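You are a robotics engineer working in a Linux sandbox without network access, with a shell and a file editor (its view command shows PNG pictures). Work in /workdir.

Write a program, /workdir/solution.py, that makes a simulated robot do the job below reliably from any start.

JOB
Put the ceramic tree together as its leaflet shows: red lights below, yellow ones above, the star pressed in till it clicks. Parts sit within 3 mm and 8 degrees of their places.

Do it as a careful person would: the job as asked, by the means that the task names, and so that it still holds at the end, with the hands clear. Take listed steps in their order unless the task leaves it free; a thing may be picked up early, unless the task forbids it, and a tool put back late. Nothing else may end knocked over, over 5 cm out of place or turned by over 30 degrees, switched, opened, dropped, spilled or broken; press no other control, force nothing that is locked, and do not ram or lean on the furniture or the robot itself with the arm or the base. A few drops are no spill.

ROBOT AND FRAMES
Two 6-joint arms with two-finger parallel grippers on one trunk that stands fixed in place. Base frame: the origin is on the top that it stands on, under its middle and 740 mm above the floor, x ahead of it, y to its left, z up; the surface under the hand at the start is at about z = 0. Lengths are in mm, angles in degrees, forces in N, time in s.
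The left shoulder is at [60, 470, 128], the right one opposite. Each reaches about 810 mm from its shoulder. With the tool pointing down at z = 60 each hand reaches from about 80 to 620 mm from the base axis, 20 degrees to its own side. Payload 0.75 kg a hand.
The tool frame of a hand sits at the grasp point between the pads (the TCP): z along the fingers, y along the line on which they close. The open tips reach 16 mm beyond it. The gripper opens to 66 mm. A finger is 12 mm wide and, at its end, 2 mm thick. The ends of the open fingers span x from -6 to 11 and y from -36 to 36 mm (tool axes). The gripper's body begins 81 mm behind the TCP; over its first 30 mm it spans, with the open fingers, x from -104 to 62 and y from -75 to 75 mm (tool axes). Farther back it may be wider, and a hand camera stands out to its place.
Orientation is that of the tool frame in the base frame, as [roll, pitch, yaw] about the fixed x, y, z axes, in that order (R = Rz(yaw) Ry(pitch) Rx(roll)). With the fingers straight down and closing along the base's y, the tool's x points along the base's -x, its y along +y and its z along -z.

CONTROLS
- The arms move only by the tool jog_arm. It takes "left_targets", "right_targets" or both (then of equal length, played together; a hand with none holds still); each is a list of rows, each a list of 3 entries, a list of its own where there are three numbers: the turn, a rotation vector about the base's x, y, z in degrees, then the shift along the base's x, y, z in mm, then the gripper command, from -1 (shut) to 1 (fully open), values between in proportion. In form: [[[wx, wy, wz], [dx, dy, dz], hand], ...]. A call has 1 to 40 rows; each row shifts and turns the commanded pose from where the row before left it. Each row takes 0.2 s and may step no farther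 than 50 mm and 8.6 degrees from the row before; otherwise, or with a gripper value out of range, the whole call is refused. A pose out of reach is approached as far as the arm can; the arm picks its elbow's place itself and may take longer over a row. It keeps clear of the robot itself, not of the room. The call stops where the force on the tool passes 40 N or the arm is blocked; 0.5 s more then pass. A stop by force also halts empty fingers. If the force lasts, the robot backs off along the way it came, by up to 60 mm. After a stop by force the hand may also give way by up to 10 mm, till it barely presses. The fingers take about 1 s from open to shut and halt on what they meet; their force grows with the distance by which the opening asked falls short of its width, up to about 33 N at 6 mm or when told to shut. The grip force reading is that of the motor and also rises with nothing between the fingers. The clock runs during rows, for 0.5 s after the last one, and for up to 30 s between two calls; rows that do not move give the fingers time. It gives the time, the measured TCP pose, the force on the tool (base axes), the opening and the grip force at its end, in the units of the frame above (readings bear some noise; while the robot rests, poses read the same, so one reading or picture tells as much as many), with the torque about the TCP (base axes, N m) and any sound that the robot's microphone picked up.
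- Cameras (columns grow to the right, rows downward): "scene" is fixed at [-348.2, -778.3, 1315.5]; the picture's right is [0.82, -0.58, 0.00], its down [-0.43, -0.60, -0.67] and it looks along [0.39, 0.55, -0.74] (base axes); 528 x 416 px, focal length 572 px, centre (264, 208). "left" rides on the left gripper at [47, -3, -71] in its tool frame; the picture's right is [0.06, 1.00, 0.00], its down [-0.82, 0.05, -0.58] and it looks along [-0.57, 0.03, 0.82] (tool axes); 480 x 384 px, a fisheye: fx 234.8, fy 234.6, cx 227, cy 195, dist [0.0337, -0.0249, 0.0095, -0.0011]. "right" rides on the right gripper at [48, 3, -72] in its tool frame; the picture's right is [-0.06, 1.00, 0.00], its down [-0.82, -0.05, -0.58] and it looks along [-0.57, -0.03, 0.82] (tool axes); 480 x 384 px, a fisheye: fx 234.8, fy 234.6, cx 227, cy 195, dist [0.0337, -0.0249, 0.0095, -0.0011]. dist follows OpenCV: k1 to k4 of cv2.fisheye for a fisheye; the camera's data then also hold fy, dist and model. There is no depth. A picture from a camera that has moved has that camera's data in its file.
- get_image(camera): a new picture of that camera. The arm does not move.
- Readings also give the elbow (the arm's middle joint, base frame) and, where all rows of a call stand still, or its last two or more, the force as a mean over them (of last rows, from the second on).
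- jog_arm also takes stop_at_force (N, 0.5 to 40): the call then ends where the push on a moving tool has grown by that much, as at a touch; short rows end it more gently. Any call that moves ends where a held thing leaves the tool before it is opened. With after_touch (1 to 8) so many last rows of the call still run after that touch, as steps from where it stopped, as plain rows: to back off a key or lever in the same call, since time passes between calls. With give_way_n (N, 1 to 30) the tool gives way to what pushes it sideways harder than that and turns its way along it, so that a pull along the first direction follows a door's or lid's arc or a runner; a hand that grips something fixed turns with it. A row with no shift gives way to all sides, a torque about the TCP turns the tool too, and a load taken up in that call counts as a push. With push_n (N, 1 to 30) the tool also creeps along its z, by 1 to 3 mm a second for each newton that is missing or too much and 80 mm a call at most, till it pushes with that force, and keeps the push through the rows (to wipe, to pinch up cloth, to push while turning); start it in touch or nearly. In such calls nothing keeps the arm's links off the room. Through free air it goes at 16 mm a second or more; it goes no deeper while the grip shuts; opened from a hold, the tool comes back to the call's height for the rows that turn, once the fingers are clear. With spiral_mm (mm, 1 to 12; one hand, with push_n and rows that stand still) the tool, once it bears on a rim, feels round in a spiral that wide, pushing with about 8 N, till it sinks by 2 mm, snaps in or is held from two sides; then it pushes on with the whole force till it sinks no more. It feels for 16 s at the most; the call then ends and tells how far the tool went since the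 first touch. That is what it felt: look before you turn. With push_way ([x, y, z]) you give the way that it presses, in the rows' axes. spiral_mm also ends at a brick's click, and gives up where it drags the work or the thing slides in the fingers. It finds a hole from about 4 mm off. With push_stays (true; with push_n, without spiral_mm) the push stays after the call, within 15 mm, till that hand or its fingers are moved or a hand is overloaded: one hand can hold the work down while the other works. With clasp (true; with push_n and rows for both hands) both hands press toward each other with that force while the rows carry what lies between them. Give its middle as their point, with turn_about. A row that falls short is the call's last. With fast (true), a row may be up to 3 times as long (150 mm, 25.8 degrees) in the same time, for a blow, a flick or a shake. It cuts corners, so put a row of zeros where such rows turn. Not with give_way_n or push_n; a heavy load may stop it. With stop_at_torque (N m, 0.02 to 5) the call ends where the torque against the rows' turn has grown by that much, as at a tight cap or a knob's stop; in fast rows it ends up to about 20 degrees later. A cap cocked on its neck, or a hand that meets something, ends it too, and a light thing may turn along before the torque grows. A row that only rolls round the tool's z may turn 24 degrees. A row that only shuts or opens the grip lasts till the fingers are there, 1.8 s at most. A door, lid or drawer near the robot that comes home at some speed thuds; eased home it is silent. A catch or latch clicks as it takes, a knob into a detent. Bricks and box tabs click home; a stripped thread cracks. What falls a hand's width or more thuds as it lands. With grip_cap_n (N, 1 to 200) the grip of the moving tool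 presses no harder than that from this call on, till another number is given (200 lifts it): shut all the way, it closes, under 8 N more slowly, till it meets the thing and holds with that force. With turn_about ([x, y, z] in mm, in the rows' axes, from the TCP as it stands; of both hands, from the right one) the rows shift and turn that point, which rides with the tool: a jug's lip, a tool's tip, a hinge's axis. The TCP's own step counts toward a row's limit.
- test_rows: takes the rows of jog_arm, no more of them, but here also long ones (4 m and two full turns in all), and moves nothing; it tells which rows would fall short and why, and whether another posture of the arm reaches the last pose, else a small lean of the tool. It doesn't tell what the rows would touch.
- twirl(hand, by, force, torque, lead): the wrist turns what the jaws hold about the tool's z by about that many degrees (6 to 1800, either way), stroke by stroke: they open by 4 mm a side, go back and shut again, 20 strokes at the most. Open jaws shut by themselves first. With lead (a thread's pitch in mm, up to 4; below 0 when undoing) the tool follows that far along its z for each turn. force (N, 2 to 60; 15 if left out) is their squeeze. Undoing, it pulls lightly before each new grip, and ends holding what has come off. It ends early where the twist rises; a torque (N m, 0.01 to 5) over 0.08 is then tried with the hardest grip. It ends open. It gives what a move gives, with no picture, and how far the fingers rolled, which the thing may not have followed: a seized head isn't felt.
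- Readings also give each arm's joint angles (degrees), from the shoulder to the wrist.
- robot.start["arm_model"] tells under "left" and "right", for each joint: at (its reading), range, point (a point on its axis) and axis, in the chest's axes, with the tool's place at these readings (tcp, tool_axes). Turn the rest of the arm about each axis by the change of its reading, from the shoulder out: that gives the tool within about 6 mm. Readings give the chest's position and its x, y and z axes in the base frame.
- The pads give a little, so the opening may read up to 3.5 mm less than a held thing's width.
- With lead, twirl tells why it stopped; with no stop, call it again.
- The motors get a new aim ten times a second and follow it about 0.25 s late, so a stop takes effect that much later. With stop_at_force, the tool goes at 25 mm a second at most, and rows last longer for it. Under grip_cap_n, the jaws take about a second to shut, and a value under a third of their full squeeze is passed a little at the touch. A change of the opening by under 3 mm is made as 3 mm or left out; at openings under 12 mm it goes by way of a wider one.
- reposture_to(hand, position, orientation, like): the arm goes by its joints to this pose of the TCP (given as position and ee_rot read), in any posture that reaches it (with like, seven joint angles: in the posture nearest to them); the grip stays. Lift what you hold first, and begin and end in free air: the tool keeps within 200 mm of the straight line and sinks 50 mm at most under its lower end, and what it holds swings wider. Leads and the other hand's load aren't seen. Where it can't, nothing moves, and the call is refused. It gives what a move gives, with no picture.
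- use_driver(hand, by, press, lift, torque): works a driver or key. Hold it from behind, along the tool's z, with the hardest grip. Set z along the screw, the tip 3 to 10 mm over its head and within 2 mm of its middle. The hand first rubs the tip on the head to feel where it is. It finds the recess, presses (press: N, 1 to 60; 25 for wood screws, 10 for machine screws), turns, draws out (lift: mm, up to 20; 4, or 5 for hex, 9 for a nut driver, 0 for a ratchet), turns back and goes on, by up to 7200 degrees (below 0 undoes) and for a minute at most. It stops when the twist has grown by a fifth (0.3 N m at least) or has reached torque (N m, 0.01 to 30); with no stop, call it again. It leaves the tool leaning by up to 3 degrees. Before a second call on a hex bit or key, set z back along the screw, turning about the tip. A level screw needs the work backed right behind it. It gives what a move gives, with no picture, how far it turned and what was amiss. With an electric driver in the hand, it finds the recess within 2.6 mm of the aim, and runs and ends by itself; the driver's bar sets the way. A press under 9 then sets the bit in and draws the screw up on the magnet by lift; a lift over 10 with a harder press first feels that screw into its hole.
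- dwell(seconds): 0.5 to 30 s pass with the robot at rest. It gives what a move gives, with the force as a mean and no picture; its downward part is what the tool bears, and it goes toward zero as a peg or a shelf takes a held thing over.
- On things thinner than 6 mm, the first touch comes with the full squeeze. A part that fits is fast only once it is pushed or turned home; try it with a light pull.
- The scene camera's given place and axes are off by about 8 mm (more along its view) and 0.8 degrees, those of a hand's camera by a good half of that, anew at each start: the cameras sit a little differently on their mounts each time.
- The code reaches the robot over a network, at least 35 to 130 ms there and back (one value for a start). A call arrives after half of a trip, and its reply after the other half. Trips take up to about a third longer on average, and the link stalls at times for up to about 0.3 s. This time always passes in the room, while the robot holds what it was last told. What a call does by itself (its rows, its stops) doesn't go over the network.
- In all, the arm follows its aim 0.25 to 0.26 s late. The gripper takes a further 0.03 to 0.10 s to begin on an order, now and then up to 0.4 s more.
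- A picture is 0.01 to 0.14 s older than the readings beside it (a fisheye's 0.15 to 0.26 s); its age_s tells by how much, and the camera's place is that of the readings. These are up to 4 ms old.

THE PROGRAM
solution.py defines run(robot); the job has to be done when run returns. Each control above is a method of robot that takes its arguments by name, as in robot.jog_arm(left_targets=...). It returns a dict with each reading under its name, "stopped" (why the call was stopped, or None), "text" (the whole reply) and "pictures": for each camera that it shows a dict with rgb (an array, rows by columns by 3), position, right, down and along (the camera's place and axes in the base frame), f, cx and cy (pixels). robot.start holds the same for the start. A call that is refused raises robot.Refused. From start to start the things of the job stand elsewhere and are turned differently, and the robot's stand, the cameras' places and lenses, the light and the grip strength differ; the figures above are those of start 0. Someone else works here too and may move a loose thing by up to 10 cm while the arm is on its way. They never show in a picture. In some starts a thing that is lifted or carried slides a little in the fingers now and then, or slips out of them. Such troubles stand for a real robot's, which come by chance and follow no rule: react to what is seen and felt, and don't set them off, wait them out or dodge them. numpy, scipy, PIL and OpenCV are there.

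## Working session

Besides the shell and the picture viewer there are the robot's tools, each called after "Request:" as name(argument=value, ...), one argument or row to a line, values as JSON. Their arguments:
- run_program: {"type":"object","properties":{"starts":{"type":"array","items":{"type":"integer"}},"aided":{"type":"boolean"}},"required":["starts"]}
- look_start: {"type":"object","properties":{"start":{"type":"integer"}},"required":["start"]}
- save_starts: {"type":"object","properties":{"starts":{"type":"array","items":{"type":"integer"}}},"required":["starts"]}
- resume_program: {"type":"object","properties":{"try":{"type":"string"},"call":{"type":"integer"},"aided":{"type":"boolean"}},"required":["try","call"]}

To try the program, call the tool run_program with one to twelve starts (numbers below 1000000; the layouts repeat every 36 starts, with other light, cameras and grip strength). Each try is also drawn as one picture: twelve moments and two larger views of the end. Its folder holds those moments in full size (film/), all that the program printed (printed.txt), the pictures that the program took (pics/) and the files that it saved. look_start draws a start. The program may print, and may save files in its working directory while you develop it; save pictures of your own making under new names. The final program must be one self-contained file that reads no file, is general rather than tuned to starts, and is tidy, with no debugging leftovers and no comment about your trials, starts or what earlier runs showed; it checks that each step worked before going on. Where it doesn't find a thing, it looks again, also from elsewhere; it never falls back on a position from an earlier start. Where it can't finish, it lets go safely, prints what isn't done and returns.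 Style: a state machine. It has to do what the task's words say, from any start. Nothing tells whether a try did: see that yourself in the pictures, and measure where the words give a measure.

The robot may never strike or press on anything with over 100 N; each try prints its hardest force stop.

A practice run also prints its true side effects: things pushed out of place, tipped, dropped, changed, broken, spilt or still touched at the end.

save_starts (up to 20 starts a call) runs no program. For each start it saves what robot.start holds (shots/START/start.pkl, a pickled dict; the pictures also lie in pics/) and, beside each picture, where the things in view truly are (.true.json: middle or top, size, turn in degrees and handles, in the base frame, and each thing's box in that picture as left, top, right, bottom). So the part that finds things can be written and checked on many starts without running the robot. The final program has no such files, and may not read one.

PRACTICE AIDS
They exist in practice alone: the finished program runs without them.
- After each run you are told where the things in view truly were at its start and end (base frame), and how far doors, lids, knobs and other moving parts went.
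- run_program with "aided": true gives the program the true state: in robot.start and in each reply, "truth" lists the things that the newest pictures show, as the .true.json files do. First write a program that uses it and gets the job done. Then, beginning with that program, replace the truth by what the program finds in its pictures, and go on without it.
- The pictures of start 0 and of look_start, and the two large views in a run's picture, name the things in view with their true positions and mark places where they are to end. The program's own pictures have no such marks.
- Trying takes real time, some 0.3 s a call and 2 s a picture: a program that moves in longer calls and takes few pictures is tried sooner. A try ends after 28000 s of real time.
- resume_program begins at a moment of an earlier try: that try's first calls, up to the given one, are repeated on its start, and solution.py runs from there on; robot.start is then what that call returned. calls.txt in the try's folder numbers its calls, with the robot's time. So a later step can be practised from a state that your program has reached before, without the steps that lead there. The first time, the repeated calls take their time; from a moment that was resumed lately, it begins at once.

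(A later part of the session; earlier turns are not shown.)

```bash
cd /workdir && cat g5.py && cat src/a_geometry.py src/b_shapes.py src/c_vision.py
```

```text
"""g5.py runs: seated parts according to the truth of the last pictures (aided)"""
import pickle,sys,numpy as np
Z={'large tree tier':69,'medium tree tier':117,'small tree tier':162,'red peg light':72,'yellow peg light':122,'star':211}
for run in sys.argv[1:]:
    st,log=pickle.load(open(f'runs/{run}/rec.pkl','rb')); T=[r['truth'] for n,k,r in log if n=='get_image' and r.get('truth')]; seen={}; age={}
    c=next(np.array(t['centre']) for ts in T[::-1] for t in ts if t['name']=='large tree tier')
    for i,ts in enumerate(T[::-1]):
        for t in ts:
            if t['name'] in Z and abs(t['centre'][2]-Z[t['name']])<1.5 and t['tilt']<6:
                L=seen.setdefault(t['name'],[])
                if all(np.linalg.norm(np.subtract(t['centre'],o))>20 for o in L): L.append(t['centre']); age[t['name']]=i
    print(run,' '.join(f'{n[:3]}{len(seen.get(n,[]))}(age {age.get(n)})' for n in Z))
"""Put the ceramic tree together: large tier, red lights, medium tier, yellow lights, small tier, star.

Lengths are in mm and angles in degrees. A pose is a 4 x 4 matrix in the base frame unless its
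name says otherwise. A part's own frame has its origin under its middle and z along its axis.
"""
from typing import NamedTuple

import cv2
import numpy as np
from scipy.ndimage import gaussian_filter1d, median_filter
from scipy.spatial.transform import Rotation


# ---------------------------------------------------------------------------------- geometry

def turn(axis, degrees):
    """Pose, or array of poses, that turns about the axis 0, 1 or 2."""
    angle = np.radians(np.asarray(degrees, float))
    i, j = (axis + 1) % 3, (axis + 2) % 3
    result = np.zeros(angle.shape + (4, 4))
    result[..., axis, axis] = result[..., 3, 3] = 1
    result[..., i, i] = result[..., j, j] = np.cos(angle)
    result[..., j, i] = np.sin(angle)
    result[..., i, j] = -np.sin(angle)
    return result


def shift(x=0.0, y=0.0, z=0.0):
    result = np.eye(4)
    result[:3, 3] = x, y, z
    return result


def nudge(step):
    """Pose, or array of poses, from a shift and a rotation vector."""
    step = np.asarray(step, float)
    result = np.zeros(step.shape[:-1] + (4, 4))
    result[..., :3, :3] = Rotation.from_rotvec(step[..., 3:], degrees=True).as_matrix()
    result[..., :3, 3], result[..., 3, 3] = step[..., :3], 1
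    return result


def twist(pose):
    """Shift and rotation vector of a pose, or of an array of poses."""
    spin = Rotation.from_matrix(pose[..., :3, :3]).as_rotvec(degrees=True)
    return np.concatenate([pose[..., :3, 3], spin], -1)


inverse = np.linalg.inv


def carry(pose, points):
    """The points, given in the pose's frame, in the outer frame."""
    return np.asarray(points, float) @ np.swapaxes(pose[..., :3, :3], -1, -2) + (
        pose[:3, 3] if pose.ndim == 2 else pose[..., None, :3, 3])


def length(vectors):
    return np.linalg.norm(vectors, axis=-1)


def unit(vectors):
    return vectors / (length(vectors)[..., None] + 1e-12)


def heading(vector):
    return np.degrees(np.arctan2(vector[1], vector[0]))


def lean(pose):
    """Angle between the pose's z and the vertical."""
    return np.degrees(np.arccos(np.clip(pose[2, 2], -1, 1)))


def wrap(angle, period=360.0):
    return (angle + period / 2) % period - period / 2


def ring(radius, z, count, first=0.0):
    angle = np.radians(first + np.arange(count) * 360 / count)
    return np.c_[radius * np.cos(angle), radius * np.sin(angle), np.full(count, float(z))]


def between(start, end, count):
    return np.linspace(np.asarray(start, float), np.asarray(end, float), count)


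def upright(pose, z=None):
    """The pose stood plumb, with its heading kept."""
    x, y, height = pose[:3, 3]
    return shift(x, y, height if z is None else z) @ turn(2, heading(pose[:, 0]))


def hand_down(yaw, tilt=0.0):
    """Tool pointing down, its camera looking toward yaw; a tilt lowers the camera's side."""
    return turn(2, yaw) @ turn(1, 180 - np.asarray(tilt, float))


# -------------------------------------------------------------------------------- kinematics

SHOULDERS = {"left": np.array([60.0, 470.0, 128.3]), "right": np.array([60.0, -470.0, 128.3])}
ELBOW_OFFSET, UPPER_ARM, FOREARM, HAND = 60.0, 300.0, 300.0, 200.0
JOINT_MIN = np.array([-150, -60, 30, -125, 14, -168])
JOINT_MAX = np.array([150, 67, 168, 125, 120, 168])


def links(side, joints):
    """Poses of the elbow, the wrist and the tool for one or many sets of joint angles."""
    q = np.moveaxis(np.asarray(joints, float), -1, 0)
    elbow = shift(*SHOULDERS[side]) @ turn(2, q[0]) @ turn(1, q[1]) @ shift(ELBOW_OFFSET, 0, UPPER_ARM)
    wrist = elbow @ turn(1, q[2]) @ shift(z=FOREARM)
    return elbow, wrist, wrist @ turn(2, q[3]) @ turn(1, q[4]) @ turn(2, q[5]) @ shift(z=HAND)


def forward(side, joints):
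    return links(side, joints)[2]


def backward(side, tool):
    """Joint angles, elbow up, for one or many tool poses; the arm is stretched where they are too far."""
    x, y, z = np.moveaxis(tool[..., :3, 3] - HAND * tool[..., :3, 2] - SHOULDERS[side], -1, 0)
    upper, bend = np.hypot(ELBOW_OFFSET, UPPER_ARM), np.arctan2(ELBOW_OFFSET, UPPER_ARM)
    cosine = (x * x + y * y + z * z - upper ** 2 - FOREARM ** 2) / (2 * upper * FOREARM)
    fold = np.arccos(np.clip(cosine, -1, 1))
    rise = np.arctan2(np.hypot(x, y), z) - np.arctan2(FOREARM * np.sin(fold), upper + FOREARM * np.cos(fold))
    q1, q2, q3 = np.degrees([np.arctan2(y, x), rise - bend, fold + bend])
    rest = turn(1, -q2 - q3) @ turn(2, -q1) @ tool
    wrist = np.degrees([np.arctan2(rest[..., 1, 2], rest[..., 0, 2]),
                        np.arccos(np.clip(rest[..., 2, 2], -1, 1)),
                        np.arctan2(rest[..., 2, 1], -rest[..., 2, 0])])
    return np.stack([q1, q2, q3, *wrist], -1)


def strain(joints):
    """A cost for coming near the joints' limits; it is infinite beyond them."""
    margin = np.minimum(joints - JOINT_MIN, JOINT_MAX - joints)
    return np.where(margin.min(-1) < 0, np.inf, np.square(np.maximum(1 - margin / 15, 0)).sum(-1))


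class Calibration:
    """How far each arm's shoulder (five values), joints (six) and fingers (five) lie from their readings.

    It is learnt from sightings of landmarks: parts that stand plumb at a known height.
    """

    SPREAD = np.array([5, 2, 1, 0.2, 0.4, 0.7, 0.5, 0.5, 2.2, 2.0, 2.5, 0.35, 0.25, 0.4, 0.07, 0.07])
    SIGHTING_FLOOR = np.diag(np.square([0.15, 0.15, 0.25, 0.1, 0.1, 0.1]))

    def __init__(self):
        self.errors = {side: np.zeros(len(self.SPREAD)) for side in SHOULDERS}
        self.sightings = {side: [] for side in SHOULDERS}
        self.landmarks = []

    @staticmethod
    def end_errors(side, errors):
        shoulder = shift(*SHOULDERS[side]) @ nudge(np.r_[errors[:5], 0]) @ shift(*-SHOULDERS[side])
        return shoulder, nudge(np.r_[errors[11:], 0])

    def tool_at(self, side, joints, errors=None):
        errors = self.errors[side] if errors is None else errors
        shoulder, fingers = self.end_errors(side, errors)
        return shoulder @ forward(side, joints + errors[5:11]) @ fingers

    def joints_for(self, side, tool):
        shoulder, fingers = self.end_errors(side, self.errors[side])
        return backward(side, inverse(shoulder) @ tool @ inverse(fingers)) - self.errors[side][5:11]

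    def add_landmark(self, pose):
        self.landmarks.append(pose)
        return len(self.landmarks) - 1

    def add_sighting(self, side, joints, landmark, in_tool, information):
        weight = np.linalg.cholesky(inverse(inverse(information + 1e-4 * np.eye(6)) + self.SIGHTING_FLOOR)).T
        self.sightings[side].append((joints, landmark, inverse(in_tool), weight))

    def solve(self):
        count = len(self.SPREAD)
        seen = {side: [np.array(column) for column in zip(*rows)] for side, rows in self.sightings.items() if rows}

        def unpack(x):
            moves = np.zeros((len(self.landmarks), 6))
            moves[:, [0, 1, 5]] = x[2 * count:].reshape(-1, 3)
            return dict(zip(SHOULDERS, x[:2 * count].reshape(2, -1))), np.array(self.landmarks) @ nudge(moves)

        def misfit(x):
            errors, landmarks = unpack(x)
            terms = [error / self.SPREAD for error in errors.values()] + [x[2 * count:] / 100]
            for side, (joints, index, tool_seen, weight) in seen.items():
                gap = twist(tool_seen @ inverse(self.tool_at(side, joints, errors[side])) @ landmarks[index])
                terms.append(weight @ gap[..., None])
            return np.concatenate([term.ravel() for term in terms])

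        x = np.concatenate([*self.errors.values(), np.zeros(3 * len(self.landmarks))])
        for tolerance in (40, 8, 3):
            error = misfit(x)
            slopes = np.stack([misfit(x + 1e-3 * axis) - error for axis in np.eye(len(x))], 1) / 1e-3
            trust = np.r_[np.ones(len(x)), 1 / (1 + (error[len(x):] / tolerance) ** 2)]
            x = x - np.linalg.solve(slopes.T * trust @ slopes, slopes.T * trust @ error)
        self.errors, landmarks = unpack(x)
        self.landmarks = list(landmarks)


# ------------------------------------------------------------------------------------ shapes
# Every shape tells which of its edges a camera at `eye` (in the shape's frame) can see, as
# points with tangents, and how such an edge looks in a picture.

TENON_WIDTH, TENON_HEIGHT, STEM_LENGTH = 34.0, 15.0, 10.0
STAR_SHOULDER = 50.5  # height at which fingers 20 mm apart meet the star from above
PADS, FINGERTIPS = np.array([(4.5, 0.0, 12.5), (4.2, 0.0, 16.3)])  # their middles, in the tool's frame


class Grip(NamedTuple):
    """How a part is held."""

    width: float
    spare: float  # how much wider the fingers open for it
    standing: float  # height of the fingertips when it stands
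    step: float  # the turns about its axis that give the same hold
    lying: float = 0.0  # place of the pads along its axis when it lies


def lathe(*profile):
    return np.concatenate([ring(radius, z, 32) for radius, z in profile])


class Scalloped:
    """A round ceramic part with scalloped rims, a top to hold it by and maybe four sockets.

    A rim is given by its phase in scallops, its radii near a tip and in a valley, and its height.
    The top is given by its radius and by the heights at which it begins and ends.
    `toppled` is the lean that it has when it lies on its side.
    """

    PLACES = np.array([0.09, 0.21, 0.35, 0.5, 0.65, 0.79, 0.91])

    def __init__(self, name, count, rims, top, toppled, sockets=np.zeros((0, 3)), white=False):
        self.name, self.count, self.rims, self.sockets = name, count, rims, sockets
        self.channel, self.look = ("white", "outward") if white else ("blue", "ridge")
        self.radius, self.platform, self.height = rims[0][1] + 3, top[1], top[2]
        self.square = top[0] > TENON_WIDTH / 2
        self.grip = Grip(TENON_WIDTH if self.square else 2 * top[0], 20, self.platform + 2.5, 90 if self.square else 15)
        self.middle = np.array([0, 0, 0.4 * self.height])
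        self.area = np.multiply((0.7, 4), self.radius ** 2)
        self.lying = shift(z=-carry(turn(1, toppled), (self.radius - 5, 0, rims[0][3]))[2]) @ turn(1, toppled)
        self.core = np.array([(valley, z) for _, _, valley, z in rims] + [(top[0], top[1]), (top[0], top[2])])
        outline = np.r_[[(self.radius - 2, 0), (self.radius, rims[0][3])], self.core[1:] + [3, 0]]
        outline = np.concatenate([between(lower, upper, 3) for lower, upper in zip(outline, outline[1:])])
        self.pieces = [lathe(lower, upper) for lower, upper in zip(outline, outline[1:])]
        self.hull = np.concatenate(self.pieces[:3] + self.pieces[3::3])[::3]
        self.profile = np.array([1, 0.71, 0.24, 0] if white else [1, 0.61, 0.18, 0])
        loops = [self.rim_points(*rim) for rim in rims]
        self.points = np.concatenate(loops)
        self.tangents = np.concatenate([-unit(np.gradient(loop.reshape(count, -1, 3), axis=1)).reshape(-1, 3)
                                        for loop in loops])

    def rim_points(self, phase, tip, valley, z):
        radius = np.tile(valley + (tip - valley) * np.r_[self.profile, self.profile[2::-1]], self.count)
        angle = 2 * np.pi * (np.arange(self.count)[:, None] + self.PLACES + phase).ravel() / self.count
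        return np.c_[radius * np.cos(angle), radius * np.sin(angle), np.full(len(angle), float(z))]

    def edges(self, eye):
        sight = self.points[:, None] + unit(eye - self.points)[:, None] * np.arange(5, 80, 2.0)[:, None]
        solid = np.interp(sight[..., 2], self.core[:, 1], self.core[:, 0], left=0, right=0)
        hidden = length(sight[..., :2]) < solid + 2 * (sight[..., 2] > self.points[:, None, 2] + 10)
        for socket in self.sockets:
            hidden |= (length(sight[..., :2] - socket[:2]) < 8.5) & (sight[..., 2] < socket[2] + 1)
        seen = ~hidden.any(1) | hidden.any(1).all()
        return self.points[seen], self.tangents[seen]


class Peg:
    """A small part on a stem, made of convex pieces and known by its silhouette.

    `range_error` is how much farther from the camera its tip lies in the hand than its fit tells.
    """

    def __init__(self, name, colour, area, pieces, look, middle, lying, spacing, grip, range_error):
        self.name, self.colour, self.area, self.grip = name, colour, area, grip
        self.pieces, self.look, self.spacing, self.range_error = pieces, look, spacing, range_error
        self.channel = "ruddy" if colour == "red" else "warm"
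        self.hull = np.concatenate([piece[::1 + len(piece) // 40] for piece in pieces])
        self.middle = np.array([0.0, 0.0, middle])
        self.lying = lying
        self.height = max(piece[:, 2].max() for piece in pieces)
        self.radius = max(piece[:, 0].max() for piece in pieces)

    def edges(self, eye):
        ahead = unit(self.middle - eye)
        right = unit(np.cross(ahead, np.eye(3)[np.abs(ahead).argmin()]))
        axes = np.c_[right, np.cross(ahead, right)] * length(self.middle - eye)

        def flat(points):
            return ((points - eye) @ axes / ((points - eye) @ ahead)[:, None]).astype(np.float32)

        hulls = [piece[cv2.convexHull(flat(piece), returnPoints=False).ravel()] for piece in self.pieces]
        points, tangents = [], []
        for hull in hulls:
            loop = np.r_[hull, hull[:1]]
            run = np.r_[0, np.cumsum(length(np.diff(flat(loop), axis=0)))]
            at = np.arange(0, run[-1], self.spacing)
            behind, here, beyond = (np.stack([np.interp((at + step) % run[-1], run, c) for c in loop.T], -1)
                                    for step in (-0.8, 0, 0.8))
            keep = length(flat(beyond) - flat(behind)) > 1.45
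            for other in hulls:
                if other is not hull:
                    corners = flat(other)
                    keep &= np.array([cv2.pointPolygonTest(corners, p, True) < -0.8 for p in flat(here).tolist()])
            points.append(here[keep])
            tangents.append(unit(beyond - behind)[keep])
        return np.concatenate(points), np.concatenate(tangents)


class Fingers:
    """The dark fingers as their own hand's camera sees them, in the tool's frame."""

    channel, look, middle = "dark", "outward", np.zeros(3)
    LINES = np.array([[(-23.9, 6.29, -48.3), (-0.8, -0.05, 17.0)], [(0.8, 0.08, 15.9), (8.9, 0.25, 16.3)],
                      [(8.4, 2.04, 16.6), (18.4, 23.1, -32.7)], [(9.9, 6.86, -43.3), (6.9, 5.73, -28.6)],
                      [(20.1, 7.93, -54.0), (12.7, 6.97, -46.0)], [(8.8, 7.85, -55.9), (20.4, 7.79, -56.0)]])
    COUNTS = (14, 4, 12, 4, 5, 6)

    def __init__(self, opening):
        self.lines = self.LINES + [0, opening / 2, 0]

    def edges(self, eye):
        points = np.concatenate([between(*line, n) for line, n in zip(self.lines, self.COUNTS)])
        tangents = np.repeat(unit(self.lines[:, 1] - self.lines[:, 0]), self.COUNTS, 0)
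        return np.r_[points, points * [1, -1, 1]], np.r_[tangents, tangents * [-1, 1, -1]]


def star_points(radius, notch, thickness, height):
    """The five points of the star, each a convex piece."""
    kite = np.array([(0, 0), (notch, -36), (radius, 0), (notch, 36)])
    pieces = []
    for angle in range(0, 360, 72):
        direction = np.radians(kite[:, 1] + angle)
        face = np.c_[kite[:, 0] * np.sin(direction), np.zeros(4), height + kite[:, 0] * np.cos(direction)]
        pieces.append(np.r_[face + [0, thickness / 2, 0], face - [0, thickness / 2, 0]])
    return pieces


STEM = lathe((1.2, 0), (2.45, 1.5), (2.45, STEM_LENGTH + 0.5))
BULB = lathe((5.45, 10), (5.6, 17), (5.85, 22), (5.25, 26), (3.4, 32), (0.6, 38.2))

BASE = Scalloped("base", 16, [(0, 66.5, 63.9, 8.6)], (21, 36, 51), 135, white=True)
LARGE = Scalloped("large tier", 12, [(0, 90.5, 82.5, 8.85), (0.5, 70.1, 63.85, 21.4), (0, 48.5, 44.65, 38.5)],
                  (21, 50, 65), 142, sockets=ring(79.5, 26.8, 4))
MEDIUM = Scalloped("medium tier", 12, [(0.5, 64.7, 58.95, 7.4), (0, 44.05, 40.3, 20.7), (0.5, 35.4, 33.2, 35.65)],
                   (21, 46, 61), 132, sockets=ring(53.7, 25.5, 4, 45))
SMALL = Scalloped("small tier", 8, [(0, 38.55, 35.5, 8.2), (0.5, 32.0, 29.35, 21.2), (0, 21.95, 20.65, 36.0)],
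                  (10, 48, 60), 118, sockets=np.array([[0, 0, 59.4]]))
RED, YELLOW = (Peg(colour + " light", colour, (55, 400), [BULB, STEM], "outward", 21, shift(z=5.6) @ turn(1, 89), 1.3,
                   Grip(11, 11, 12.5, 15, 19), 1.0) for colour in ("red", "yellow"))
STAR = Peg("star", "yellow", (400, 1200), [lathe((6.55, 10), (6.55, 18.2)), STEM] + star_points(22.5, 10.2, 6.5, 34.3),
           "either", 32, shift(z=8.4) @ turn(1, 94) @ turn(2, 90), 1.8, Grip(42.8, 12, 30, 180, 41.2), 2.3)


# ------------------------------------------------------------------------------------ vision

WOOD = np.array([1.0, 0.79, 0.58])


def sample(image, pixels):
    flat = np.asarray(pixels, np.float32).reshape(-1, np.shape(pixels)[-2], 2)
    values = cv2.remap(image, flat[..., 0], flat[..., 1], cv2.INTER_LINEAR, borderMode=cv2.BORDER_REPLICATE)
    return values.reshape(np.shape(pixels)[:-1] + image.shape[2:])


def blur(image, sigma):
    return cv2.GaussianBlur(image.astype(np.float32), (0, 0), sigma)


def disc(radius):
    return cv2.getStructuringElement(cv2.MORPH_ELLIPSE, (2 * radius + 1,) * 2)


def grow(mask, pixels):
    return (cv2.dilate if pixels > 0 else cv2.erode)(mask.astype(np.uint8), disc(abs(pixels))) > 0


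class Lens:
    """A hand camera's fisheye."""

    def __init__(self, picture):
        self.size = picture["rgb"].shape[:2]
        self.focal = np.array([picture["f"], picture["fy"]])
        self.centre = np.array([picture["cx"], picture["cy"]]) - 0.5
        self.terms = np.r_[picture["dist"][::-1], 1]
        self.pixels = np.stack(np.mgrid[:self.size[0], :self.size[1]][::-1], -1)
        self.dark_corners = length(self.pixels - self.centre) > 1.08 * picture["f"]

    def project(self, points):
        off_axis = length(points[..., :2]) + 1e-9
        angle = np.minimum(np.arctan2(off_axis, points[..., 2]), 1.5)
        scale = angle * np.polyval(self.terms, angle * angle) / off_axis
        return self.centre + self.focal * points[..., :2] * scale[..., None]

    def ray(self, pixels):
        flat = (np.asarray(pixels, float) - self.centre) / self.focal
        angle = reach = length(flat) + 1e-9
        for _ in range(6):
            angle = reach / np.polyval(self.terms, angle * angle)
        return np.concatenate([flat * (np.sin(angle) / reach)[..., None], np.cos(angle)[..., None]], -1)

    def silhouette(self, shape, pose):
        """Mask of a shape whose pose is given in the camera's frame."""
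        mask = np.zeros(self.size, np.uint8)
        for piece in shape.pieces:
            corners = np.round(self.project(carry(pose, piece)) * 8).astype(np.int32)
            cv2.fillConvexPoly(mask, cv2.convexHull(corners), 1, shift=3)
        return mask > 0

    def behind_fingers(self, mount, opening):
        """Mask of what the hand itself hides."""
        mask = self.dark_corners.astype(np.uint8)
        height, width = self.size
        mask[height - 45:] = 1
        lines = Fingers(opening).lines
        outline = np.concatenate([between(*line, 5) for line in lines[:3]])
        for mirror, border in ((1, width), (-1, 0)):
            edge = self.project(carry(inverse(mount), outline * [1, mirror, 1]))
            closing = [(border, edge[-1, 1] - 4), (border, height), (edge[0, 0], height)]
            cv2.fillPoly(mask, [np.round(np.r_[edge, closing]).astype(np.int32)], 1)
        return grow(mask, 2)

    def shows(self, pixels, mask):
        inside = ((pixels > 4) & (pixels < np.array(self.size[::-1]) - 5)).all(-1)
        return inside & (sample(mask.astype(np.float32), pixels) < 0.1)


class View:
    """A hand camera's picture, with the arm's state at that moment."""

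    def __init__(self, arm, raw):
        self.arm, self.lens, self.joints, self.opening, self.raw = arm, arm.lens, arm.joints, arm.opening, raw
        self.develop()

    def develop(self):
        """Balance the colours, and mask the hand and its load."""
        arm = self.arm
        self.rgb = (self.raw * arm.white_balance).astype(np.float32)
        red, green, blue = np.moveaxis(self.rgb, -1, 0)
        self.channels = {"dark": -red, "blue": blue.copy(), "white": 1.7 * blue - red,
                         "warm": red - 1.7 * blue, "ruddy": red - 1.27 * green}
        self.hand_mask = self.lens.behind_fingers(arm.mount, self.opening)
        self.mask = self.hand_mask | arm.behind_load()

    @property
    def tool(self):
        return self.arm.tool_at(self.joints)

    @property
    def camera(self):
        return self.tool @ self.arm.mount

    def project(self, points):
        return self.lens.project(carry(inverse(self.camera), points))

    def on_level(self, pixels, z):
        """Where the pixels' rays meet the level z."""
        camera = self.camera
        rays = self.lens.ray(pixels) @ camera[:3, :3].T
        return camera[:3, 3] + rays * ((z - camera[2, 3]) / np.minimum(rays[..., 2], -0.05))[..., None]

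    def shows(self, pixels):
        return self.lens.shows(pixels, self.mask)

    def silhouette(self, shape, pose):
        return self.lens.silhouette(shape, inverse(self.camera) @ pose)

    def colour(self, name):
        """Mask of the pixels that have this colour."""
        red, green, blue = np.moveaxis(blur(self.rgb, 0.8) + 4, -1, 0)
        return ~self.mask & {
            "green": lambda: (green > 1.15 * red) & (green > 1.18 * blue),
            "white": lambda: (blue > 0.71 * red) & (green < 1.12 * red) & (red > 85),
            "wood": lambda: (blue < 0.71 * red) & (blue > 0.36 * red) & (green < red) & (green > 0.55 * red),
            "table": lambda: (blue < 0.68 * red) & (blue > 0.46 * red) & (green < 0.9 * red) & (green > 0.735 * red),
            "timber": lambda: (blue < 0.6 * red) & (blue > 0.3 * red) & (green < 0.735 * red),
            "red": lambda: (green < 0.52 * red) & (red > 55),
            "yellow": lambda: (blue < 0.5 * green) & (blue < 0.36 * red) & (green > 0.52 * red) & (red > 55),
        }[name]()


def find_edges(view, shape, pixels, normals, reach):
    """How far along their normals the shape's edges lie from the pixels, and which were found."""
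    steps = np.arange(-reach - 5, reach + 5.01, 0.5)
    along = normals[:, ::-1] * [1, -1]
    image = view.channels[shape.channel]
    profiles = np.mean([sample(image, (pixels + along * aside)[:, None] + normals[:, None] * steps[:, None])
                        for aside in (-0.8, 0, 0.8)], 0)
    if shape.look == "ridge":
        response = -9 * gaussian_filter1d(profiles, 3, axis=1, order=2)
    else:
        response = -2 * gaussian_filter1d(profiles, 1.6, axis=1, order=1)
        if shape.look == "either":
            response = np.abs(response)
    if shape.channel == "dark":
        response = response * 75 / (25 - np.roll(profiles, 5, axis=1))
    before, here, after = response[:, :-2], response[:, 1:-1], response[:, 2:]
    steps = steps[1:-1]
    peaks = (here >= before) & (here > after) & (here > 6) & (np.abs(steps) <= reach)
    merit = np.where(peaks, here * np.exp(-(steps / reach / 1.3) ** 2), 0)
    best = np.arange(len(pixels)), merit.argmax(1)
    bend = np.minimum(before[best] - 2 * here[best] + after[best], -1e-6)
    return steps[best[1]] + 0.25 * (before[best] - after[best]) / bend, peaks[best]


class Fit:
    """A shape fitted to the edges in one view or in several; the last one is the main view.

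    `slack` says how far the guess may be off, along and about three axes through the shape's middle:
    the base's, turned by `axes`. `mask` is what counts as hidden, if not the hand and its load.
    `quality` is the share of the edges in sight that were found where the fitted pose has them.
    """

    def __init__(self, views, shape, guess, slack, reaches=(8, 5, 3, 2), mask=None, axes=np.eye(4)):
        views = views if isinstance(views, list) else [views]
        self.view, self.shape, self.mask = views[-1], shape, mask
        self.information = np.zeros((6, 6))
        cameras = [inverse(view.camera) for view in views]
        start = shift(*carry(guess, shape.middle)) @ axes
        back = inverse(start) @ guess
        step, weights = np.zeros(6), np.diag(1 / np.square(slack, dtype=float))
        probes = 0.01 * np.eye(7, 6, -1)

        def errors(steps):
            return np.concatenate([
                ((view.lens.project(carry(camera @ start @ nudge(steps) @ back, points)) - targets) * normals).sum(-1)
                for view, camera, (points, normals, targets) in zip(views, cameras, found)], -1)

        for reach in reaches:
            found = [self.measure(view, camera @ start @ nudge(step) @ back, reach) for view, camera in zip(views, cameras)]
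            count = len(found[-1][0])
            if count < 10:
                break
            for _ in range(3):
                error, *probed = errors(step + probes)
                slopes = (probed - error) / 0.01
                trust = 1 / (1 + (error / (0.25 * reach)) ** 2) / (0.3 ** 2 * max(1, count / 20))
                self.information = slopes * trust @ slopes.T
                step = step - np.linalg.solve(self.information + weights, slopes * trust @ error + weights @ step)
        self.quality = (np.abs(errors(step)[-count:]) < 1.0).sum() / self.in_sight if count >= 10 else 0.0
        self.pose = start @ nudge(step) @ back
        self.in_camera = cameras[-1] @ self.pose
        own_axes = np.kron(np.eye(2), (nudge(step) @ back)[:3, :3])
        self.information = own_axes.T @ self.information @ own_axes

    def measure(self, view, pose, reach):
        """The shape's edge points that were found in the view, with their normals and their pixels."""
        points, tangents = self.shape.edges(inverse(pose)[:3, 3])
        pixels = view.lens.project(carry(pose, points))
        along = unit(view.lens.project(carry(pose, points + 0.1 * tangents)) - pixels)
        normals = along[:, ::-1] * [1, -1]
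        shown = view.lens.shows(pixels, view.mask if self.mask is None else self.mask)
        offsets, found = find_edges(view, self.shape, pixels, normals, reach)
        found &= shown
        self.in_sight, self.share_seen = shown.sum(), shown.mean()
        return points[found], normals[found], (pixels + normals * offsets[:, None])[found]
```

```bash
cd /workdir && cat src/d_finding.py src/e_arm.py
```

```text
# ----------------------------------------------------------------------------- finding parts

END_ON = np.cos(np.radians(19))  # a line of sight that is steeper than this runs along a peg
CELL = 3.0
CELLS = np.stack(np.meshgrid(np.arange(-90, 720, CELL), np.arange(-510, 780, CELL), indexing="ij"), -1)


def from_above(view, z, *masks):
    """Which cells of the level z the view shows, and the masks laid out on these cells."""
    pixels = view.project(np.dstack([CELLS, np.full(CELLS.shape[:2], z)]))
    seen = view.shows(pixels)
    return [seen] + [seen & (sample(mask.astype(np.float32), pixels) > 0.5) for mask in masks]


def share_within(cells, inner, outer):
    """For every cell, the share of set cells in a ring around it."""
    reach = int(outer / CELL)
    distance = CELL * np.hypot(*np.mgrid[-reach:reach + 1, -reach:reach + 1])
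    kernel = ((distance >= inner) & (distance <= outer)).astype(np.float32)
    return cv2.filter2D(cells.astype(np.float32), -1, kernel / kernel.sum(), borderType=cv2.BORDER_CONSTANT)


def fit_any_scallop(view, shape, place, slack):
    """The best fit near this place, whichever way the scallops point; the slack's x lies the way it leans."""
    fits = [Fit(view, shape, place @ turn(2, yaw), slack, (9, 6, 4, 2, 2), axes=turn(2, heading(place[:, 2])))
            for yaw in np.arange(4) * 90 / shape.count]
    return max(fits, key=lambda fit: fit.quality)


def find_scalloped(view, shape, z=0.0):
    """Fit of the base or of a tier that stands at the height z somewhere in the view, or None."""
    colour = view.colour("white") if shape is BASE else grow(grow(view.colour("green"), 5), -4)
    seen, coloured = from_above(view, z + 12, colour)
    disc, halo = (0, 0.9 * shape.radius), (1.1 * shape.radius, 1.1 * shape.radius + 15)
    inside, outside = (share_within(coloured, *zone) / (share_within(seen, *zone) + 1e-3) for zone in (disc, halo))
    score = (inside - outside) * (share_within(seen, *disc) > 0.55)
    for _ in range(3):
        if score.max() < 0.45:
            break
        peak = CELLS[np.unravel_index(score.argmax(), score.shape)]
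        around = length(CELLS - peak) < shape.radius
        x, y = CELLS[around & (score > score.max() - 0.03)].mean(0)
        fit = fit_any_scallop(view, shape, shift(x, y, z), (8, 8, 12, 2, 2, 6))
        if fit.quality > (0.9 if shape is BASE else 0.78):
            return fit
        score[around] = 0
    return None


def stray_rims(view, parts):
    """Mask of the white rims on green that belong to none of these parts."""
    blue = view.channels["blue"]
    ridges = view.colour("white") & (blur(blue, 1) > blur(blue, 3) + 9)
    rims = (ridges & grow(grow(view.colour("green"), -1), 7)).astype(np.uint8)
    for part in parts:
        pose = Fit(view, part.shape, part.pose, (4, 4, 2, 0.5, 0.5, 4), (12, 8, 5, 3)).pose
        loops = view.project(carry(pose, part.shape.points)).reshape(len(part.shape.rims), -1, 2)
        cv2.polylines(rims, list(loops.round().astype(np.int32)), True, 0, 6)
    return rims


def find_leaning(view, shape, others):
    """Fit of a tier that may lean or lie on the tree, or None: random poses are drawn toward the stray rims."""
    rims, dice = stray_rims(view, others), np.random.default_rng(0)
    pixels = view.lens.pixels[grow(rims, 12) & view.colour("green")]
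    if len(pixels) == 0:
        return None
    bearings, leans, yaws, lifts = dice.uniform((0, 0, 0, -100), (360, 55, 360, 150), (30000, 4)).T
    heights = shape.middle[2] + shape.radius * np.sin(np.radians(leans)) + np.maximum(lifts, 0)
    trials = (turn(2, bearings) @ turn(1, leans) @ turn(2, yaws))[:, None]
    trials[:, 0, :3, 3] = view.on_level(dice.choice(pixels, len(trials)), heights)
    for width, kept in ((4, 1000), (4, 600), (3, 400), (2.5, 300), (2, 200), (1.5, 100), (1.2, 40)):
        bands = blur(rims, width) - blur(rims, 2.5 * width)
        scores = sample(bands, view.project(carry(trials, shape.points[::4] - shape.middle))).mean(-1)
        scores[length(trials[..., :3, 3] - view.camera[:3, 3]) > 400] = -1
        poses = trials[np.arange(len(trials)), scores.argmax(1)][np.argsort(-scores.max(1))[:kept]]
        steps = dice.normal(0, width * np.array([0.6, 0.6, 1.3, 1, 1, 1.7]), (29, 6))
        trials = poses[:, None] @ nudge(np.r_[[np.zeros(6)], steps])
    fits = [Fit(view, shape, pose @ shift(*-shape.middle), (8, 8, 12, 8, 8, 8), (6, 4, 3, 2, 2)) for pose in poses]
    fits = [fit for fit in fits if fit.quality > 0.78 and fit.share_seen > 0.5 and lean(fit.pose) < 55]
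    return refit([view], shape, max(fits, key=lambda fit: fit.quality).pose) if fits else None


def hole_contrast(view, place):
    """How clearly the view shows a socket's dark hole in the plane of this pose and near it."""
    pitch, margin = 0.25, 16
    steps = pitch * np.arange(-margin - 8, margin + 9)
    plane = np.dstack([*np.meshgrid(steps, steps, indexing="ij"), np.zeros((len(steps),) * 2)])
    pixels = view.project(carry(place, plane))
    seen = view.shows(pixels).astype(np.float32)
    shade = np.log(sample(view.rgb, pixels)[..., 1] + 30)
    distance = pitch * np.hypot(*np.mgrid[-margin:margin + 1, -margin:margin + 1])
    means, shares = [], []
    for inner, outer in ((0, 2.4), (2.8, 4.0)):
        kernel = np.clip((outer - distance) / pitch, 0, 1) * (distance >= inner)
        share, total = (cv2.matchTemplate(image, (kernel / kernel.sum()).astype(np.float32), cv2.TM_CCORR)
                        for image in (seen, shade * seen))
        means.append(total / (share + 1e-6))
        shares.append(share)
    return ((means[1] - means[0]) * (np.minimum(*shares) > 0.8)).max()


def tenon_alignment(view, pose):
    """How well the edges round the top of the base's square tenon run along the axes of this pose; 1 at best."""
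    steps = np.arange(-26, 26.1, 0.5)
    plane = np.dstack(np.broadcast_arrays(steps[:, None], steps, BASE.height))
    pixels = view.project(carry(pose, plane))
    along_x, along_y = np.gradient(blur(sample(view.rgb, pixels)[..., 2], 2))
    near_edges = (np.abs(length(plane[..., :2]) - 19) < 4) & grow(view.shows(pixels), -5)
    weights = np.hypot(along_x, along_y) * near_edges
    return (weights * np.cos(4 * np.arctan2(along_y, along_x))).sum() / (weights.sum() + 200)


def squared_up(fit):
    """The fitted pose, turned by whole scallops till its x lies across a face of the tenon; None if unclear."""
    view, shape = fit.view, fit.shape
    if shape is SMALL or not convincing(fit):
        return fit.pose if convincing(fit) else None
    poses = [fit.pose @ turn(2, yaw) for yaw in np.arange(0, 89, 360 / shape.count)]
    if lean(fit.pose) > 90:
        scores = [abs(pose[2, 0] ** 2 - pose[2, 1] ** 2) for pose in poses]  # it lies on an edge of its tenon
    elif shape is BASE:
        scores = [tenon_alignment(view, pose) for pose in poses]
    else:
        scores = [np.mean([hole_contrast(view, pose @ shift(*socket)) for socket in shape.sockets]) for pose in poses]
    second, best = np.sort(scores)[-2:]
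    return poses[np.argmax(scores)] if best > 1.4 * second + 0.05 else None


def centroid(mask):
    moments = cv2.moments(mask.astype(np.uint8), True)
    return np.array([moments["m10"], moments["m01"]]) / max(moments["m00"], 1)


def blobs_on_wood(view, shape, coloured):
    """Masks of the coloured blobs on wood that have about this shape's size, each with its place."""
    count, labels, stats, middles = cv2.connectedComponentsWithStats(coloured.astype(np.uint8))
    wood = view.colour("wood")
    for label in range(1, count):
        place = view.on_level(middles[label], 7 if shape is STAR else 17)
        distance = length(place - view.camera[:3, 3])
        area = stats[label, cv2.CC_STAT_AREA] * (distance / view.lens.focal[0]) ** 2
        if distance < min(560, 4 * view.camera[2, 3]) and shape.area[0] < area < shape.area[1]:
            blob = labels == label
            surround = grow(blob, 5) & ~grow(blob, 2)
            if wood[surround].mean() > (0.55 if isinstance(shape, Peg) else 0.3):
                yield blob, place


def peg_blobs(view, shape):
    return blobs_on_wood(view, shape, view.colour(shape.colour))


def resting_guesses(view, shape, blob, place, hidden=False):
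    """The shape's resting poses, standing or lying, with the best match to the blob first."""
    rests = [turn(2, yaw) @ shape.lying for yaw in range(0, 360, 12)] + [np.eye(4)] * (shape in (RED, YELLOW))
    guesses = []
    for rest in rests:
        middle = carry(rest, shape.middle)
        pose = shift(*(place - middle)[:2]) @ rest
        for _ in range(2):
            outline = view.silhouette(shape, pose) & ~(view.mask | hidden)
            seen, drawn = view.on_level(np.array([[centroid(blob), centroid(outline)]]), middle[2])[0]
            pose = shift(*seen - drawn) @ pose
        guesses.append(((outline & blob).sum() / (outline | blob).sum(), pose))
    return [pose for _, pose in sorted(guesses, key=lambda guess: -guess[0])]


def fit_peg(view, shape, blob, place):
    """The best fit of a resting peg to this blob."""
    fits = [Fit(view, shape, pose, (3, 3, 0.5, 0.5, 0.5, 8), (7, 5, 3, 2))
            for pose in resting_guesses(view, shape, blob, place)[:8]]
    return max(fits, key=lambda fit: fit.quality)


def find_toppled(view, shape, others):
    """Fit of a tier that lies on its side, or None. Unless the view shows its rims, it is a mere guess."""
    hidden = grow(np.any([view.silhouette(other.shape, other.pose) for other in others], 0), 3)
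    glazed = grow(view.colour("green") & ~hidden, 12) & ~(view.colour("table") | view.colour("timber") | view.mask | hidden)
    for blob, place in blobs_on_wood(view, shape, grow(grow(grow(glazed, 1), -4), 3)):
        guesses = resting_guesses(view, shape, blob, place, hidden)[:8]
        fit = max((fit_any_scallop(view, shape, shift(*slide * guess[:2, 2]) @ guess, (7, 7, 0.7, 6, 1, 10))
                   for guess in guesses for slide in (0, -12)), key=lambda fit: fit.quality)
        if convincing(fit) and unit(carry(inverse(fit.pose), view.camera[:3, 3]))[2] > -0.1:
            return fit
        outline = view.silhouette(shape, guesses[0]) & ~(view.mask | hidden)
        if (outline & blob).sum() > 0.65 * (outline | blob).sum():
            fit.pose, fit.quality = guesses[0], 0.0
            return fit
    return None


def convincing(fit):
    return fit.quality > (0.65 if fit.shape is STAR else 0.72)


def refit(views, shape, pose):
    """Fit of a part that is still within a few millimetres of this pose, or None."""
    if isinstance(shape, Scalloped) and lean(pose) > 90:
        fit = Fit(views[-1], shape, pose, (4, 4, 0.7, 3, 3, 4))
        return fit if fit.quality > 0.5 else None  # half of a toppled tier lies in its own shade
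    if isinstance(shape, Scalloped) and lean(pose) > 4:
        fit = Fit(views[-1], shape, pose, (4, 4, 4, 3, 3, 4))
    elif isinstance(shape, Scalloped):
        fit = Fit(views[-1], shape, upright(pose), (4, 4, 2, 0.5, 0.5, 4))
    else:
        if len(views) > 1:
            raised = Fit(views, shape, pose, (3, 3, 5, 0.5, 0.5, 6), (9, 6, 4, 2)).pose
            pose = raised if raised[2, 3] - pose[2, 3] > 3 else pose
        fit = Fit(views[-1], shape, pose, (2, 2, 0.3, 0.5, 0.5, 6))
    return fit if convincing(fit) else None


def find_again(view, shape, pose):
    """Fit of a part that has been moved from this pose, turned as little from it as its shape allows; or None."""
    if isinstance(shape, Peg):
        fits = [fit_peg(view, shape, blob, place) for blob, place in peg_blobs(view, shape)
                if length(place - carry(pose, shape.middle)) < 25]
        return max(filter(convincing, fits), key=lambda fit: fit.quality, default=None)
    fit = find_scalloped(view, shape, pose[2, 3])
    return fit and refit([view], shape, upright(turned_like(fit, pose), pose[2, 3]))


def turned_like(fit, pose):
    """The fitted pose, turned by whole scallops to head most nearly as this pose does."""
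    gap = heading(pose[:, 0]) - heading(fit.pose[:, 0])
    return fit.pose @ turn(2, gap - wrap(gap, 360 / fit.shape.count))


def fit_new_load(view, shape, in_hand):
    """The pose in the tool's frame of a part that has just been lifted, which is about this one.

    One picture hardly tells how far off the part is. So it is taken to have kept its height and its lean.
    """
    before = view.tool @ in_hand
    fit = Fit(view, shape, before, (1.5, 0.7, 0.45, 1.5, 0.5, 2.5), mask=view.hand_mask,
              axes=turn(2, heading(view.tool[:, 1]) - 90))
    if convincing(fit) and length(carry(fit.pose - before, shape.middle)) < 2.5:
        return inverse(view.tool) @ fit.pose
    return fit_load(view, shape, in_hand, play=4)


def fit_load(view, shape, in_hand, play=1):
    """The held part's pose in the tool's frame: this one, unless it has clearly slid along its axis or swung.

    Every part can swing about the line between the pads; the star, held by two points, can also cant.
    A light that is seen end on tells nothing. The answer is None where no pose agrees with the view.
    """
    if shape in (RED, YELLOW) and unit(carry(inverse(in_hand), view.arm.mount[:3, 3]))[2] > END_ON:
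        return in_hand
    tool, mask = view.tool, view.hand_mask
    grip = tool @ shift(*PADS) @ turn(1, heading(in_hand[[2, 0], 2]))
    held = inverse(grip) @ tool @ in_hand
    cants = turn(0, (6, -6, 12, -12, 18, -18) if shape is STAR else ())
    trials = (((0, 4, -4, -8), [np.eye(4)], (0.1, 0.3, 3, 1, 0.2, 1.5), 0.06),
              ((0, -5), [*turn(1, (0, 8, -8, 16, -16)), *cants], (0.7, 0.7, 3, 2, 3, 2.5), 0.15 if shape is STAR else 0.22),
              ((0, -6), turn(1, np.r_[24:70:9, -24:-70:-9]), (2, 0.7, 3, 1.5, 5, 2.5), 0.35))
    chosen, quality = in_hand, Fit(view, shape, tool @ in_hand, np.full(6, 0.02), (2,), mask).quality
    for slides, swings, slack, gain in trials:
        if quality + gain < 1:
            best = max((Fit(view, shape, grip @ swing @ held @ shift(z=slide), np.multiply(slack, (play, play, 1, 1, 1, 1)),
                            (6, 4, 3, 2), mask, shift(*-grip[:3, 3]) @ grip)
                        for slide in slides for swing in swings), key=lambda fit: fit.quality)
            if best.quality > max(quality + gain, 0.5 + 0.55 * gain):
                chosen, quality = inverse(tool) @ best.pose, best.quality
    return chosen if quality > 0.22 else None


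def socket_shift(view, shape, pose, socket):
    """How far this socket lies from its place, as it does where a push on its rim tips the tier; or None."""
    hinge = pose @ turn(2, heading(socket)) @ shift(TENON_WIDTH / 2 + 8)
    fits = [Fit(view, shape, hinge @ turn(1, angle) @ inverse(hinge) @ pose, (1, 1, 1, 3, 3, 1), (6, 4, 2, 2))
            for angle in (0, 3, 6, 10)]
    fit = max(fits, key=lambda fit: fit.quality)
    return carry(fit.pose - pose, socket) if fit.quality > 0.5 else None


def colour_share(view, shape, pose):
    """The share of a peg's top that has the peg's colour in the view; 0 where the hand hides it."""
    outline = grow(view.silhouette(shape, pose), -1)
    return (outline & view.colour(shape.colour)).sum() / max((outline & ~view.mask).sum(), 0.5 * outline.sum(), 1)


def calibrate(calibration, views):
    """Calibrate the arms on the base and the tiers that these views show; return the poses of those."""
    landmarks, used = [], set()
    for view in views * 2:
        for shape in (BASE, LARGE, MEDIUM, SMALL):
            fit = None if (view, shape) in used else find_scalloped(view, shape)
            if fit is None:
                continue
            used.add((view, shape))
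            middle = shift(*shape.middle)
            known = [index for other, index in landmarks if other is shape
                     and length((calibration.landmarks[index] - fit.pose)[:2, 3]) < 45]
            index = known[-1] if known else calibration.add_landmark(upright(fit.pose, 0) @ middle)
            landmarks.append((shape, index))
            fit = Fit(view, shape, turned_like(fit, calibration.landmarks[index]), (9, 9, 9, 5, 5, 5), (3, 2))
            calibration.add_sighting(view.arm.side, view.joints, index, view.arm.mount @ fit.in_camera @ middle,
                                     fit.information)
            calibration.solve()
    return {shape: upright(calibration.landmarks[index], 0) for shape, index in sorted(landmarks, key=landmarks.count)}


# --------------------------------------------------------------------------------------- arm

class Trouble(Exception):
    """A step has not gone as planned."""


class Gone(Trouble):
    """A loose part is not to be found at its place."""


TROUBLES = (Trouble, ValueError, cv2.error)  # the last two come from a fit or a plan that has broken down


def read_pose(reply, side):
    pose = shift(*reply[side + "_position"])
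    pose[:3, :3] = Rotation.from_euler("xyz", reply[side + "_ee_rot"], degrees=True).as_matrix()
    return pose


def paced(side, corners):
    """Joint angles, one set for each row, along the straight legs between these sets; slow at both ends."""
    dense = np.concatenate([between(a, b, 12) for a, b in zip(corners, corners[1:])])
    tools = forward(side, dense)
    strides = np.c_[length(np.diff(tools[:, :3, 3], axis=0)) / 28,
                    length(twist(tools[1:] @ inverse(tools[:-1]))[:, 3:]) / 5.5, np.abs(np.diff(dense, axis=0)) / 6]
    progress = np.r_[0, np.cumsum(strides.max(1) + 1e-9)]
    times = np.linspace(0, 1, int(1.6 * progress[-1]) + 2)[1:]
    marks = progress[-1] * (times - 0.6 * np.sin(2 * np.pi * times) / (2 * np.pi))
    return np.stack([np.interp(marks, progress, angles) for angles in dense.T], -1)


class Arm:
    """One arm with its gripper and its camera.

    Friction lets each joint rest anywhere in a band about its aim, and the arm's weight draws the
    shoulder's band aside. `aim` is the reckoned aim of the joints; every reading corrects it.
    """

    PLAY = np.array([0.11, 0.65, 0.33, 0.11, 0.09, 0.17])
    SHOULDER_JOINT = np.eye(6)[1]
    TRIAL_SHIFTS = np.mgrid[-3:4, -3:4, -3:4].reshape(3, -1).T
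    FULL_OPENING = 66.0

    def __init__(self, robot, side, calibration):
        self.robot, self.side, self.calibration = robot, side, calibration
        self.load, self.grip, self.clicks = None, 1.0, 0
        self.take_reading(robot.start)
        self.aim = self.joints + self.band(self.joints)[0]
        picture = robot.start["pictures"][side]
        camera = shift(*picture["position"])
        camera[:3, :3] = Rotation.from_matrix(np.c_[picture["right"], picture["down"], picture["along"]]).as_matrix()
        self.lens, self.white_balance = Lens(picture), np.ones(3)
        self.mount = inverse(read_pose(robot.start, side)) @ camera

    def take_reading(self, reply):
        self.joints = backward(self.side, read_pose(reply, self.side))
        self.opening = reply[self.side + "_opening"]
        self.clicks += any(sound in str(reply.get("heard")) for sound in ("click", "snap"))

    def tool_at(self, joints):
        return self.calibration.tool_at(self.side, joints)

    def joints_for(self, tool):
        return self.calibration.joints_for(self.side, tool)

    @property
    def tool(self):
        return self.tool_at(self.joints)

    @property
    def holds_tier(self):
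        return self.load is not None and isinstance(self.load.shape, Scalloped)

    # ----- the camera

    def look(self):
        return View(self, self.robot.get_image(camera=self.side)["pictures"][self.side]["rgb"])

    def adjust_camera(self, views):
        """Find the camera's true seat from the fingers in these views, and its colour cast from the table."""
        wood = np.concatenate([view.raw[:150][~view.mask[:150]] for view in views]) + 1.0
        wood = wood[wood[:, 0] > 60]
        blueness = wood[:, 2] / wood[:, 0]
        self.white_balance = 180 * WOOD / np.median(wood[blueness < np.percentile(blueness, 70)], 0)
        fits = [Fit(view, Fingers(view.opening), view.tool, (4, 4, 6, 0.4, 0.4, 0.4), (24, 16, 10, 6, 3, 2),
                    self.lens.dark_corners) for view in views]
        self.mount = inverse(max(fits, key=lambda fit: fit.quality).in_camera)
        for view in views:
            view.develop()

    def behind_load(self):
        """Mask of what the load hides from the camera."""
        if self.load is None:
            return np.zeros(self.lens.size, bool)
        return grow(self.lens.silhouette(self.load.shape, inverse(self.mount) @ self.load.in_hand), 3)

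    def would_see(self, tools, points):
        """The share of the points that the camera has in free sight from each of these tool poses."""
        pixels = self.lens.project(carry(inverse(tools @ self.mount), points))
        return self.lens.shows(pixels, self.lens.behind_fingers(self.mount, self.opening) | self.behind_load()).mean(-1)

    # ----- the joints

    def band(self, joints):
        """How far each joint's aim lies ahead of it on average, and by how much it may differ from that."""
        reach = length((links(self.side, joints)[1][:3, 3] - SHOULDERS[self.side])[:2])
        return (self.SHOULDER_JOINT * (0.95 - reach / 267),
                self.PLAY + self.SHOULDER_JOINT * (max(reach, 270) - 400) / 870)

    def outcome(self, joints, aims):
        """Where the joints come to rest for one aim, or for each of several that lie close together."""
        ahead, play = self.band(aims.reshape(-1, 6)[0])
        return np.clip(joints, aims - ahead - play, aims - ahead + play)

    def order(self, control, **arguments):
        """Call one of the robot's controls for this arm, and check that it has run to its end."""
        try:
            reply = control(**arguments)
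            self.take_reading(reply)
            reason = reply["stopped"] or next((reply[key] for key in reply if "out of reach" in key), None)
        except self.robot.Refused as refusal:
            reason = refusal
        if reason:
            self.aim = self.joints
            raise Trouble(f"the {self.side} arm stopped: {reason}")

    def bend_elbow(self):
        """Leave a stretched posture by way of the joints, since rows may fold the elbow the wrong way from there."""
        for _ in range(5):
            if self.joints[2] > JOINT_MIN[2] + 2:
                return
            tool = forward(self.side, self.joints)
            tool = shift(*80 * unit(SHOULDERS[self.side][:2] - tool[:2, 3]), 20) @ tool
            like = list(self.robot.start[self.side + "_joint angles"])
            like[1], like[3], like[5] = backward(self.side, tool)[[1, 2, 4]].tolist()
            self.order(self.robot.reposture_to, hand=self.side, position=tool[:3, 3].tolist(), like=like,
                       orientation=Rotation.from_matrix(tool[:3, :3]).as_euler("xyz", degrees=True).tolist())
            self.aim = self.joints
        raise Trouble(f"the {self.side} arm stays stretched")

    def jog(self, rows, rest):
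        self.order(self.robot.jog_arm, **{self.side + "_targets": rows + [[[0, 0, 0], [0, 0, 0], self.grip]] * rest})

    def send(self, commands, trust=0.5):
        """Give one row for each commanded pose; `trust` is how far a short move's reading corrects the aim."""
        for first in range(0, len(commands), 38):
            start, expected, command, rows = self.joints, self.joints, forward(self.side, self.aim), []
            for wanted in commands[first:first + 38]:
                spin, move = twist(wanted @ inverse(command))[3:].round(1), (wanted - command)[:3, 3].round(1)
                rows.append([spin.tolist(), move.tolist(), self.grip])
                command = np.c_[(nudge(np.r_[0, 0, 0, spin]) @ command)[:, :3], command[:, 3] + np.r_[move, 0]]
                expected = self.outcome(expected, backward(self.side, command))
            self.jog(rows, min(len(rows), 2))
            weight = np.minimum(trust * (1 + np.abs(self.joints - start) / 5), 1)
            self.aim = backward(self.side, command) + weight * (self.joints - expected)

    def set_opening(self, width):
        self.grip = float(np.clip(2 * width / self.FULL_OPENING - 1, -1, 1))
        self.jog([], 3)

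    def follow(self, path):
        """Move through these joint angles, one set for each row, making up for the joints' play."""
        ahead, play = self.band(self.joints)
        edge, passed, aims = np.clip((self.aim - self.joints - ahead) / play, -1, 1), self.joints, []
        for joints in path:
            moving = np.abs(joints - passed) > 0.04
            edge, passed = np.where(moving, np.sign(joints - passed), edge), np.where(moving, joints, passed)
            ahead, play = self.band(joints)
            aims.append(joints + ahead + edge * play)
        self.send(forward(self.side, aims))

    def slide(self, tool):
        """Move the tool straight to this pose."""
        start = self.tool
        gap = twist(inverse(start) @ tool)
        corners = self.joints_for(start @ nudge(between(np.zeros(6), gap, 2 + int(length(gap[:3]) / 15))))
        self.follow(paced(self.side, np.clip(corners, JOINT_MIN - 4, JOINT_MAX + 4)))

    def rise(self, height):
        self.slide(shift(z=height) @ self.tool)

    def ease_up(self, height):
        """Rise slowly, so that what the hand has tipped settles back without a jolt."""
        self.send([shift(z=z) @ forward(self.side, self.aim) for z in np.arange(0.6, height, 0.6)])

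    def step_to(self, place, point, trust=0.5):
        """Bring this point of the tool to a near place by a plain shift, which the arm follows best."""
        command = forward(self.side, self.aim)
        best = wanted = place - carry(self.tool_at(self.outcome(self.joints, self.aim)), point)
        for pitch in (2, 0.6, 0.2):
            shifts = best + pitch * self.TRIAL_SHIFTS
            commands = command + nudge(np.c_[shifts, 0 * shifts]) - np.eye(4)
            reached = carry(self.tool_at(self.outcome(self.joints, backward(self.side, commands))), [point])[:, 0]
            costs = length((reached - place) * [1, 1, 0.5]) ** 2 + 0.01 * length(shifts - wanted) ** 2
            best = shifts[costs.argmin()]
        self.send([shift(*best) @ command], trust)

    def approach(self, tool, point, heights, across):
        """Come down to the pose by way of these heights, till this point of the tool is that near to its place."""
        self.slide(shift(z=heights[0]) @ tool)
        place = carry(tool, point)
        for height in (*heights[1:], 0):
            self.step_to(place + (0, 0, height), point)
        for _ in range(4):
            if length((carry(self.tool, point) - place)[:2]) < across:
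                return
            self.step_to(place, point)
        gap = length(carry(self.tool, point) - place)
        if gap > across + 3:
            raise Trouble(f"the {self.side} arm falls short by {gap:.0f} mm")

    def lower(self, tool, point, stride, firmness):
        """Step down to the pose, or till the hand is held up by `firmness` mm; tell how far it stays above."""
        place = carry(tool, point)
        aim = above = (carry(self.tool, point) - place)[2]
        while above > 0.7 and above - aim < firmness:
            aim = max(aim - stride, 0) if aim > 0.5 else aim - min(stride, 1.5)
            self.step_to(place + (0, 0, aim), point, trust=0)
            above = (carry(self.tool, point) - place)[2]
        if above - aim > 2.5:
            self.send([shift(z=above - aim - 1) @ forward(self.side, self.aim)], trust=0)
        return above
```

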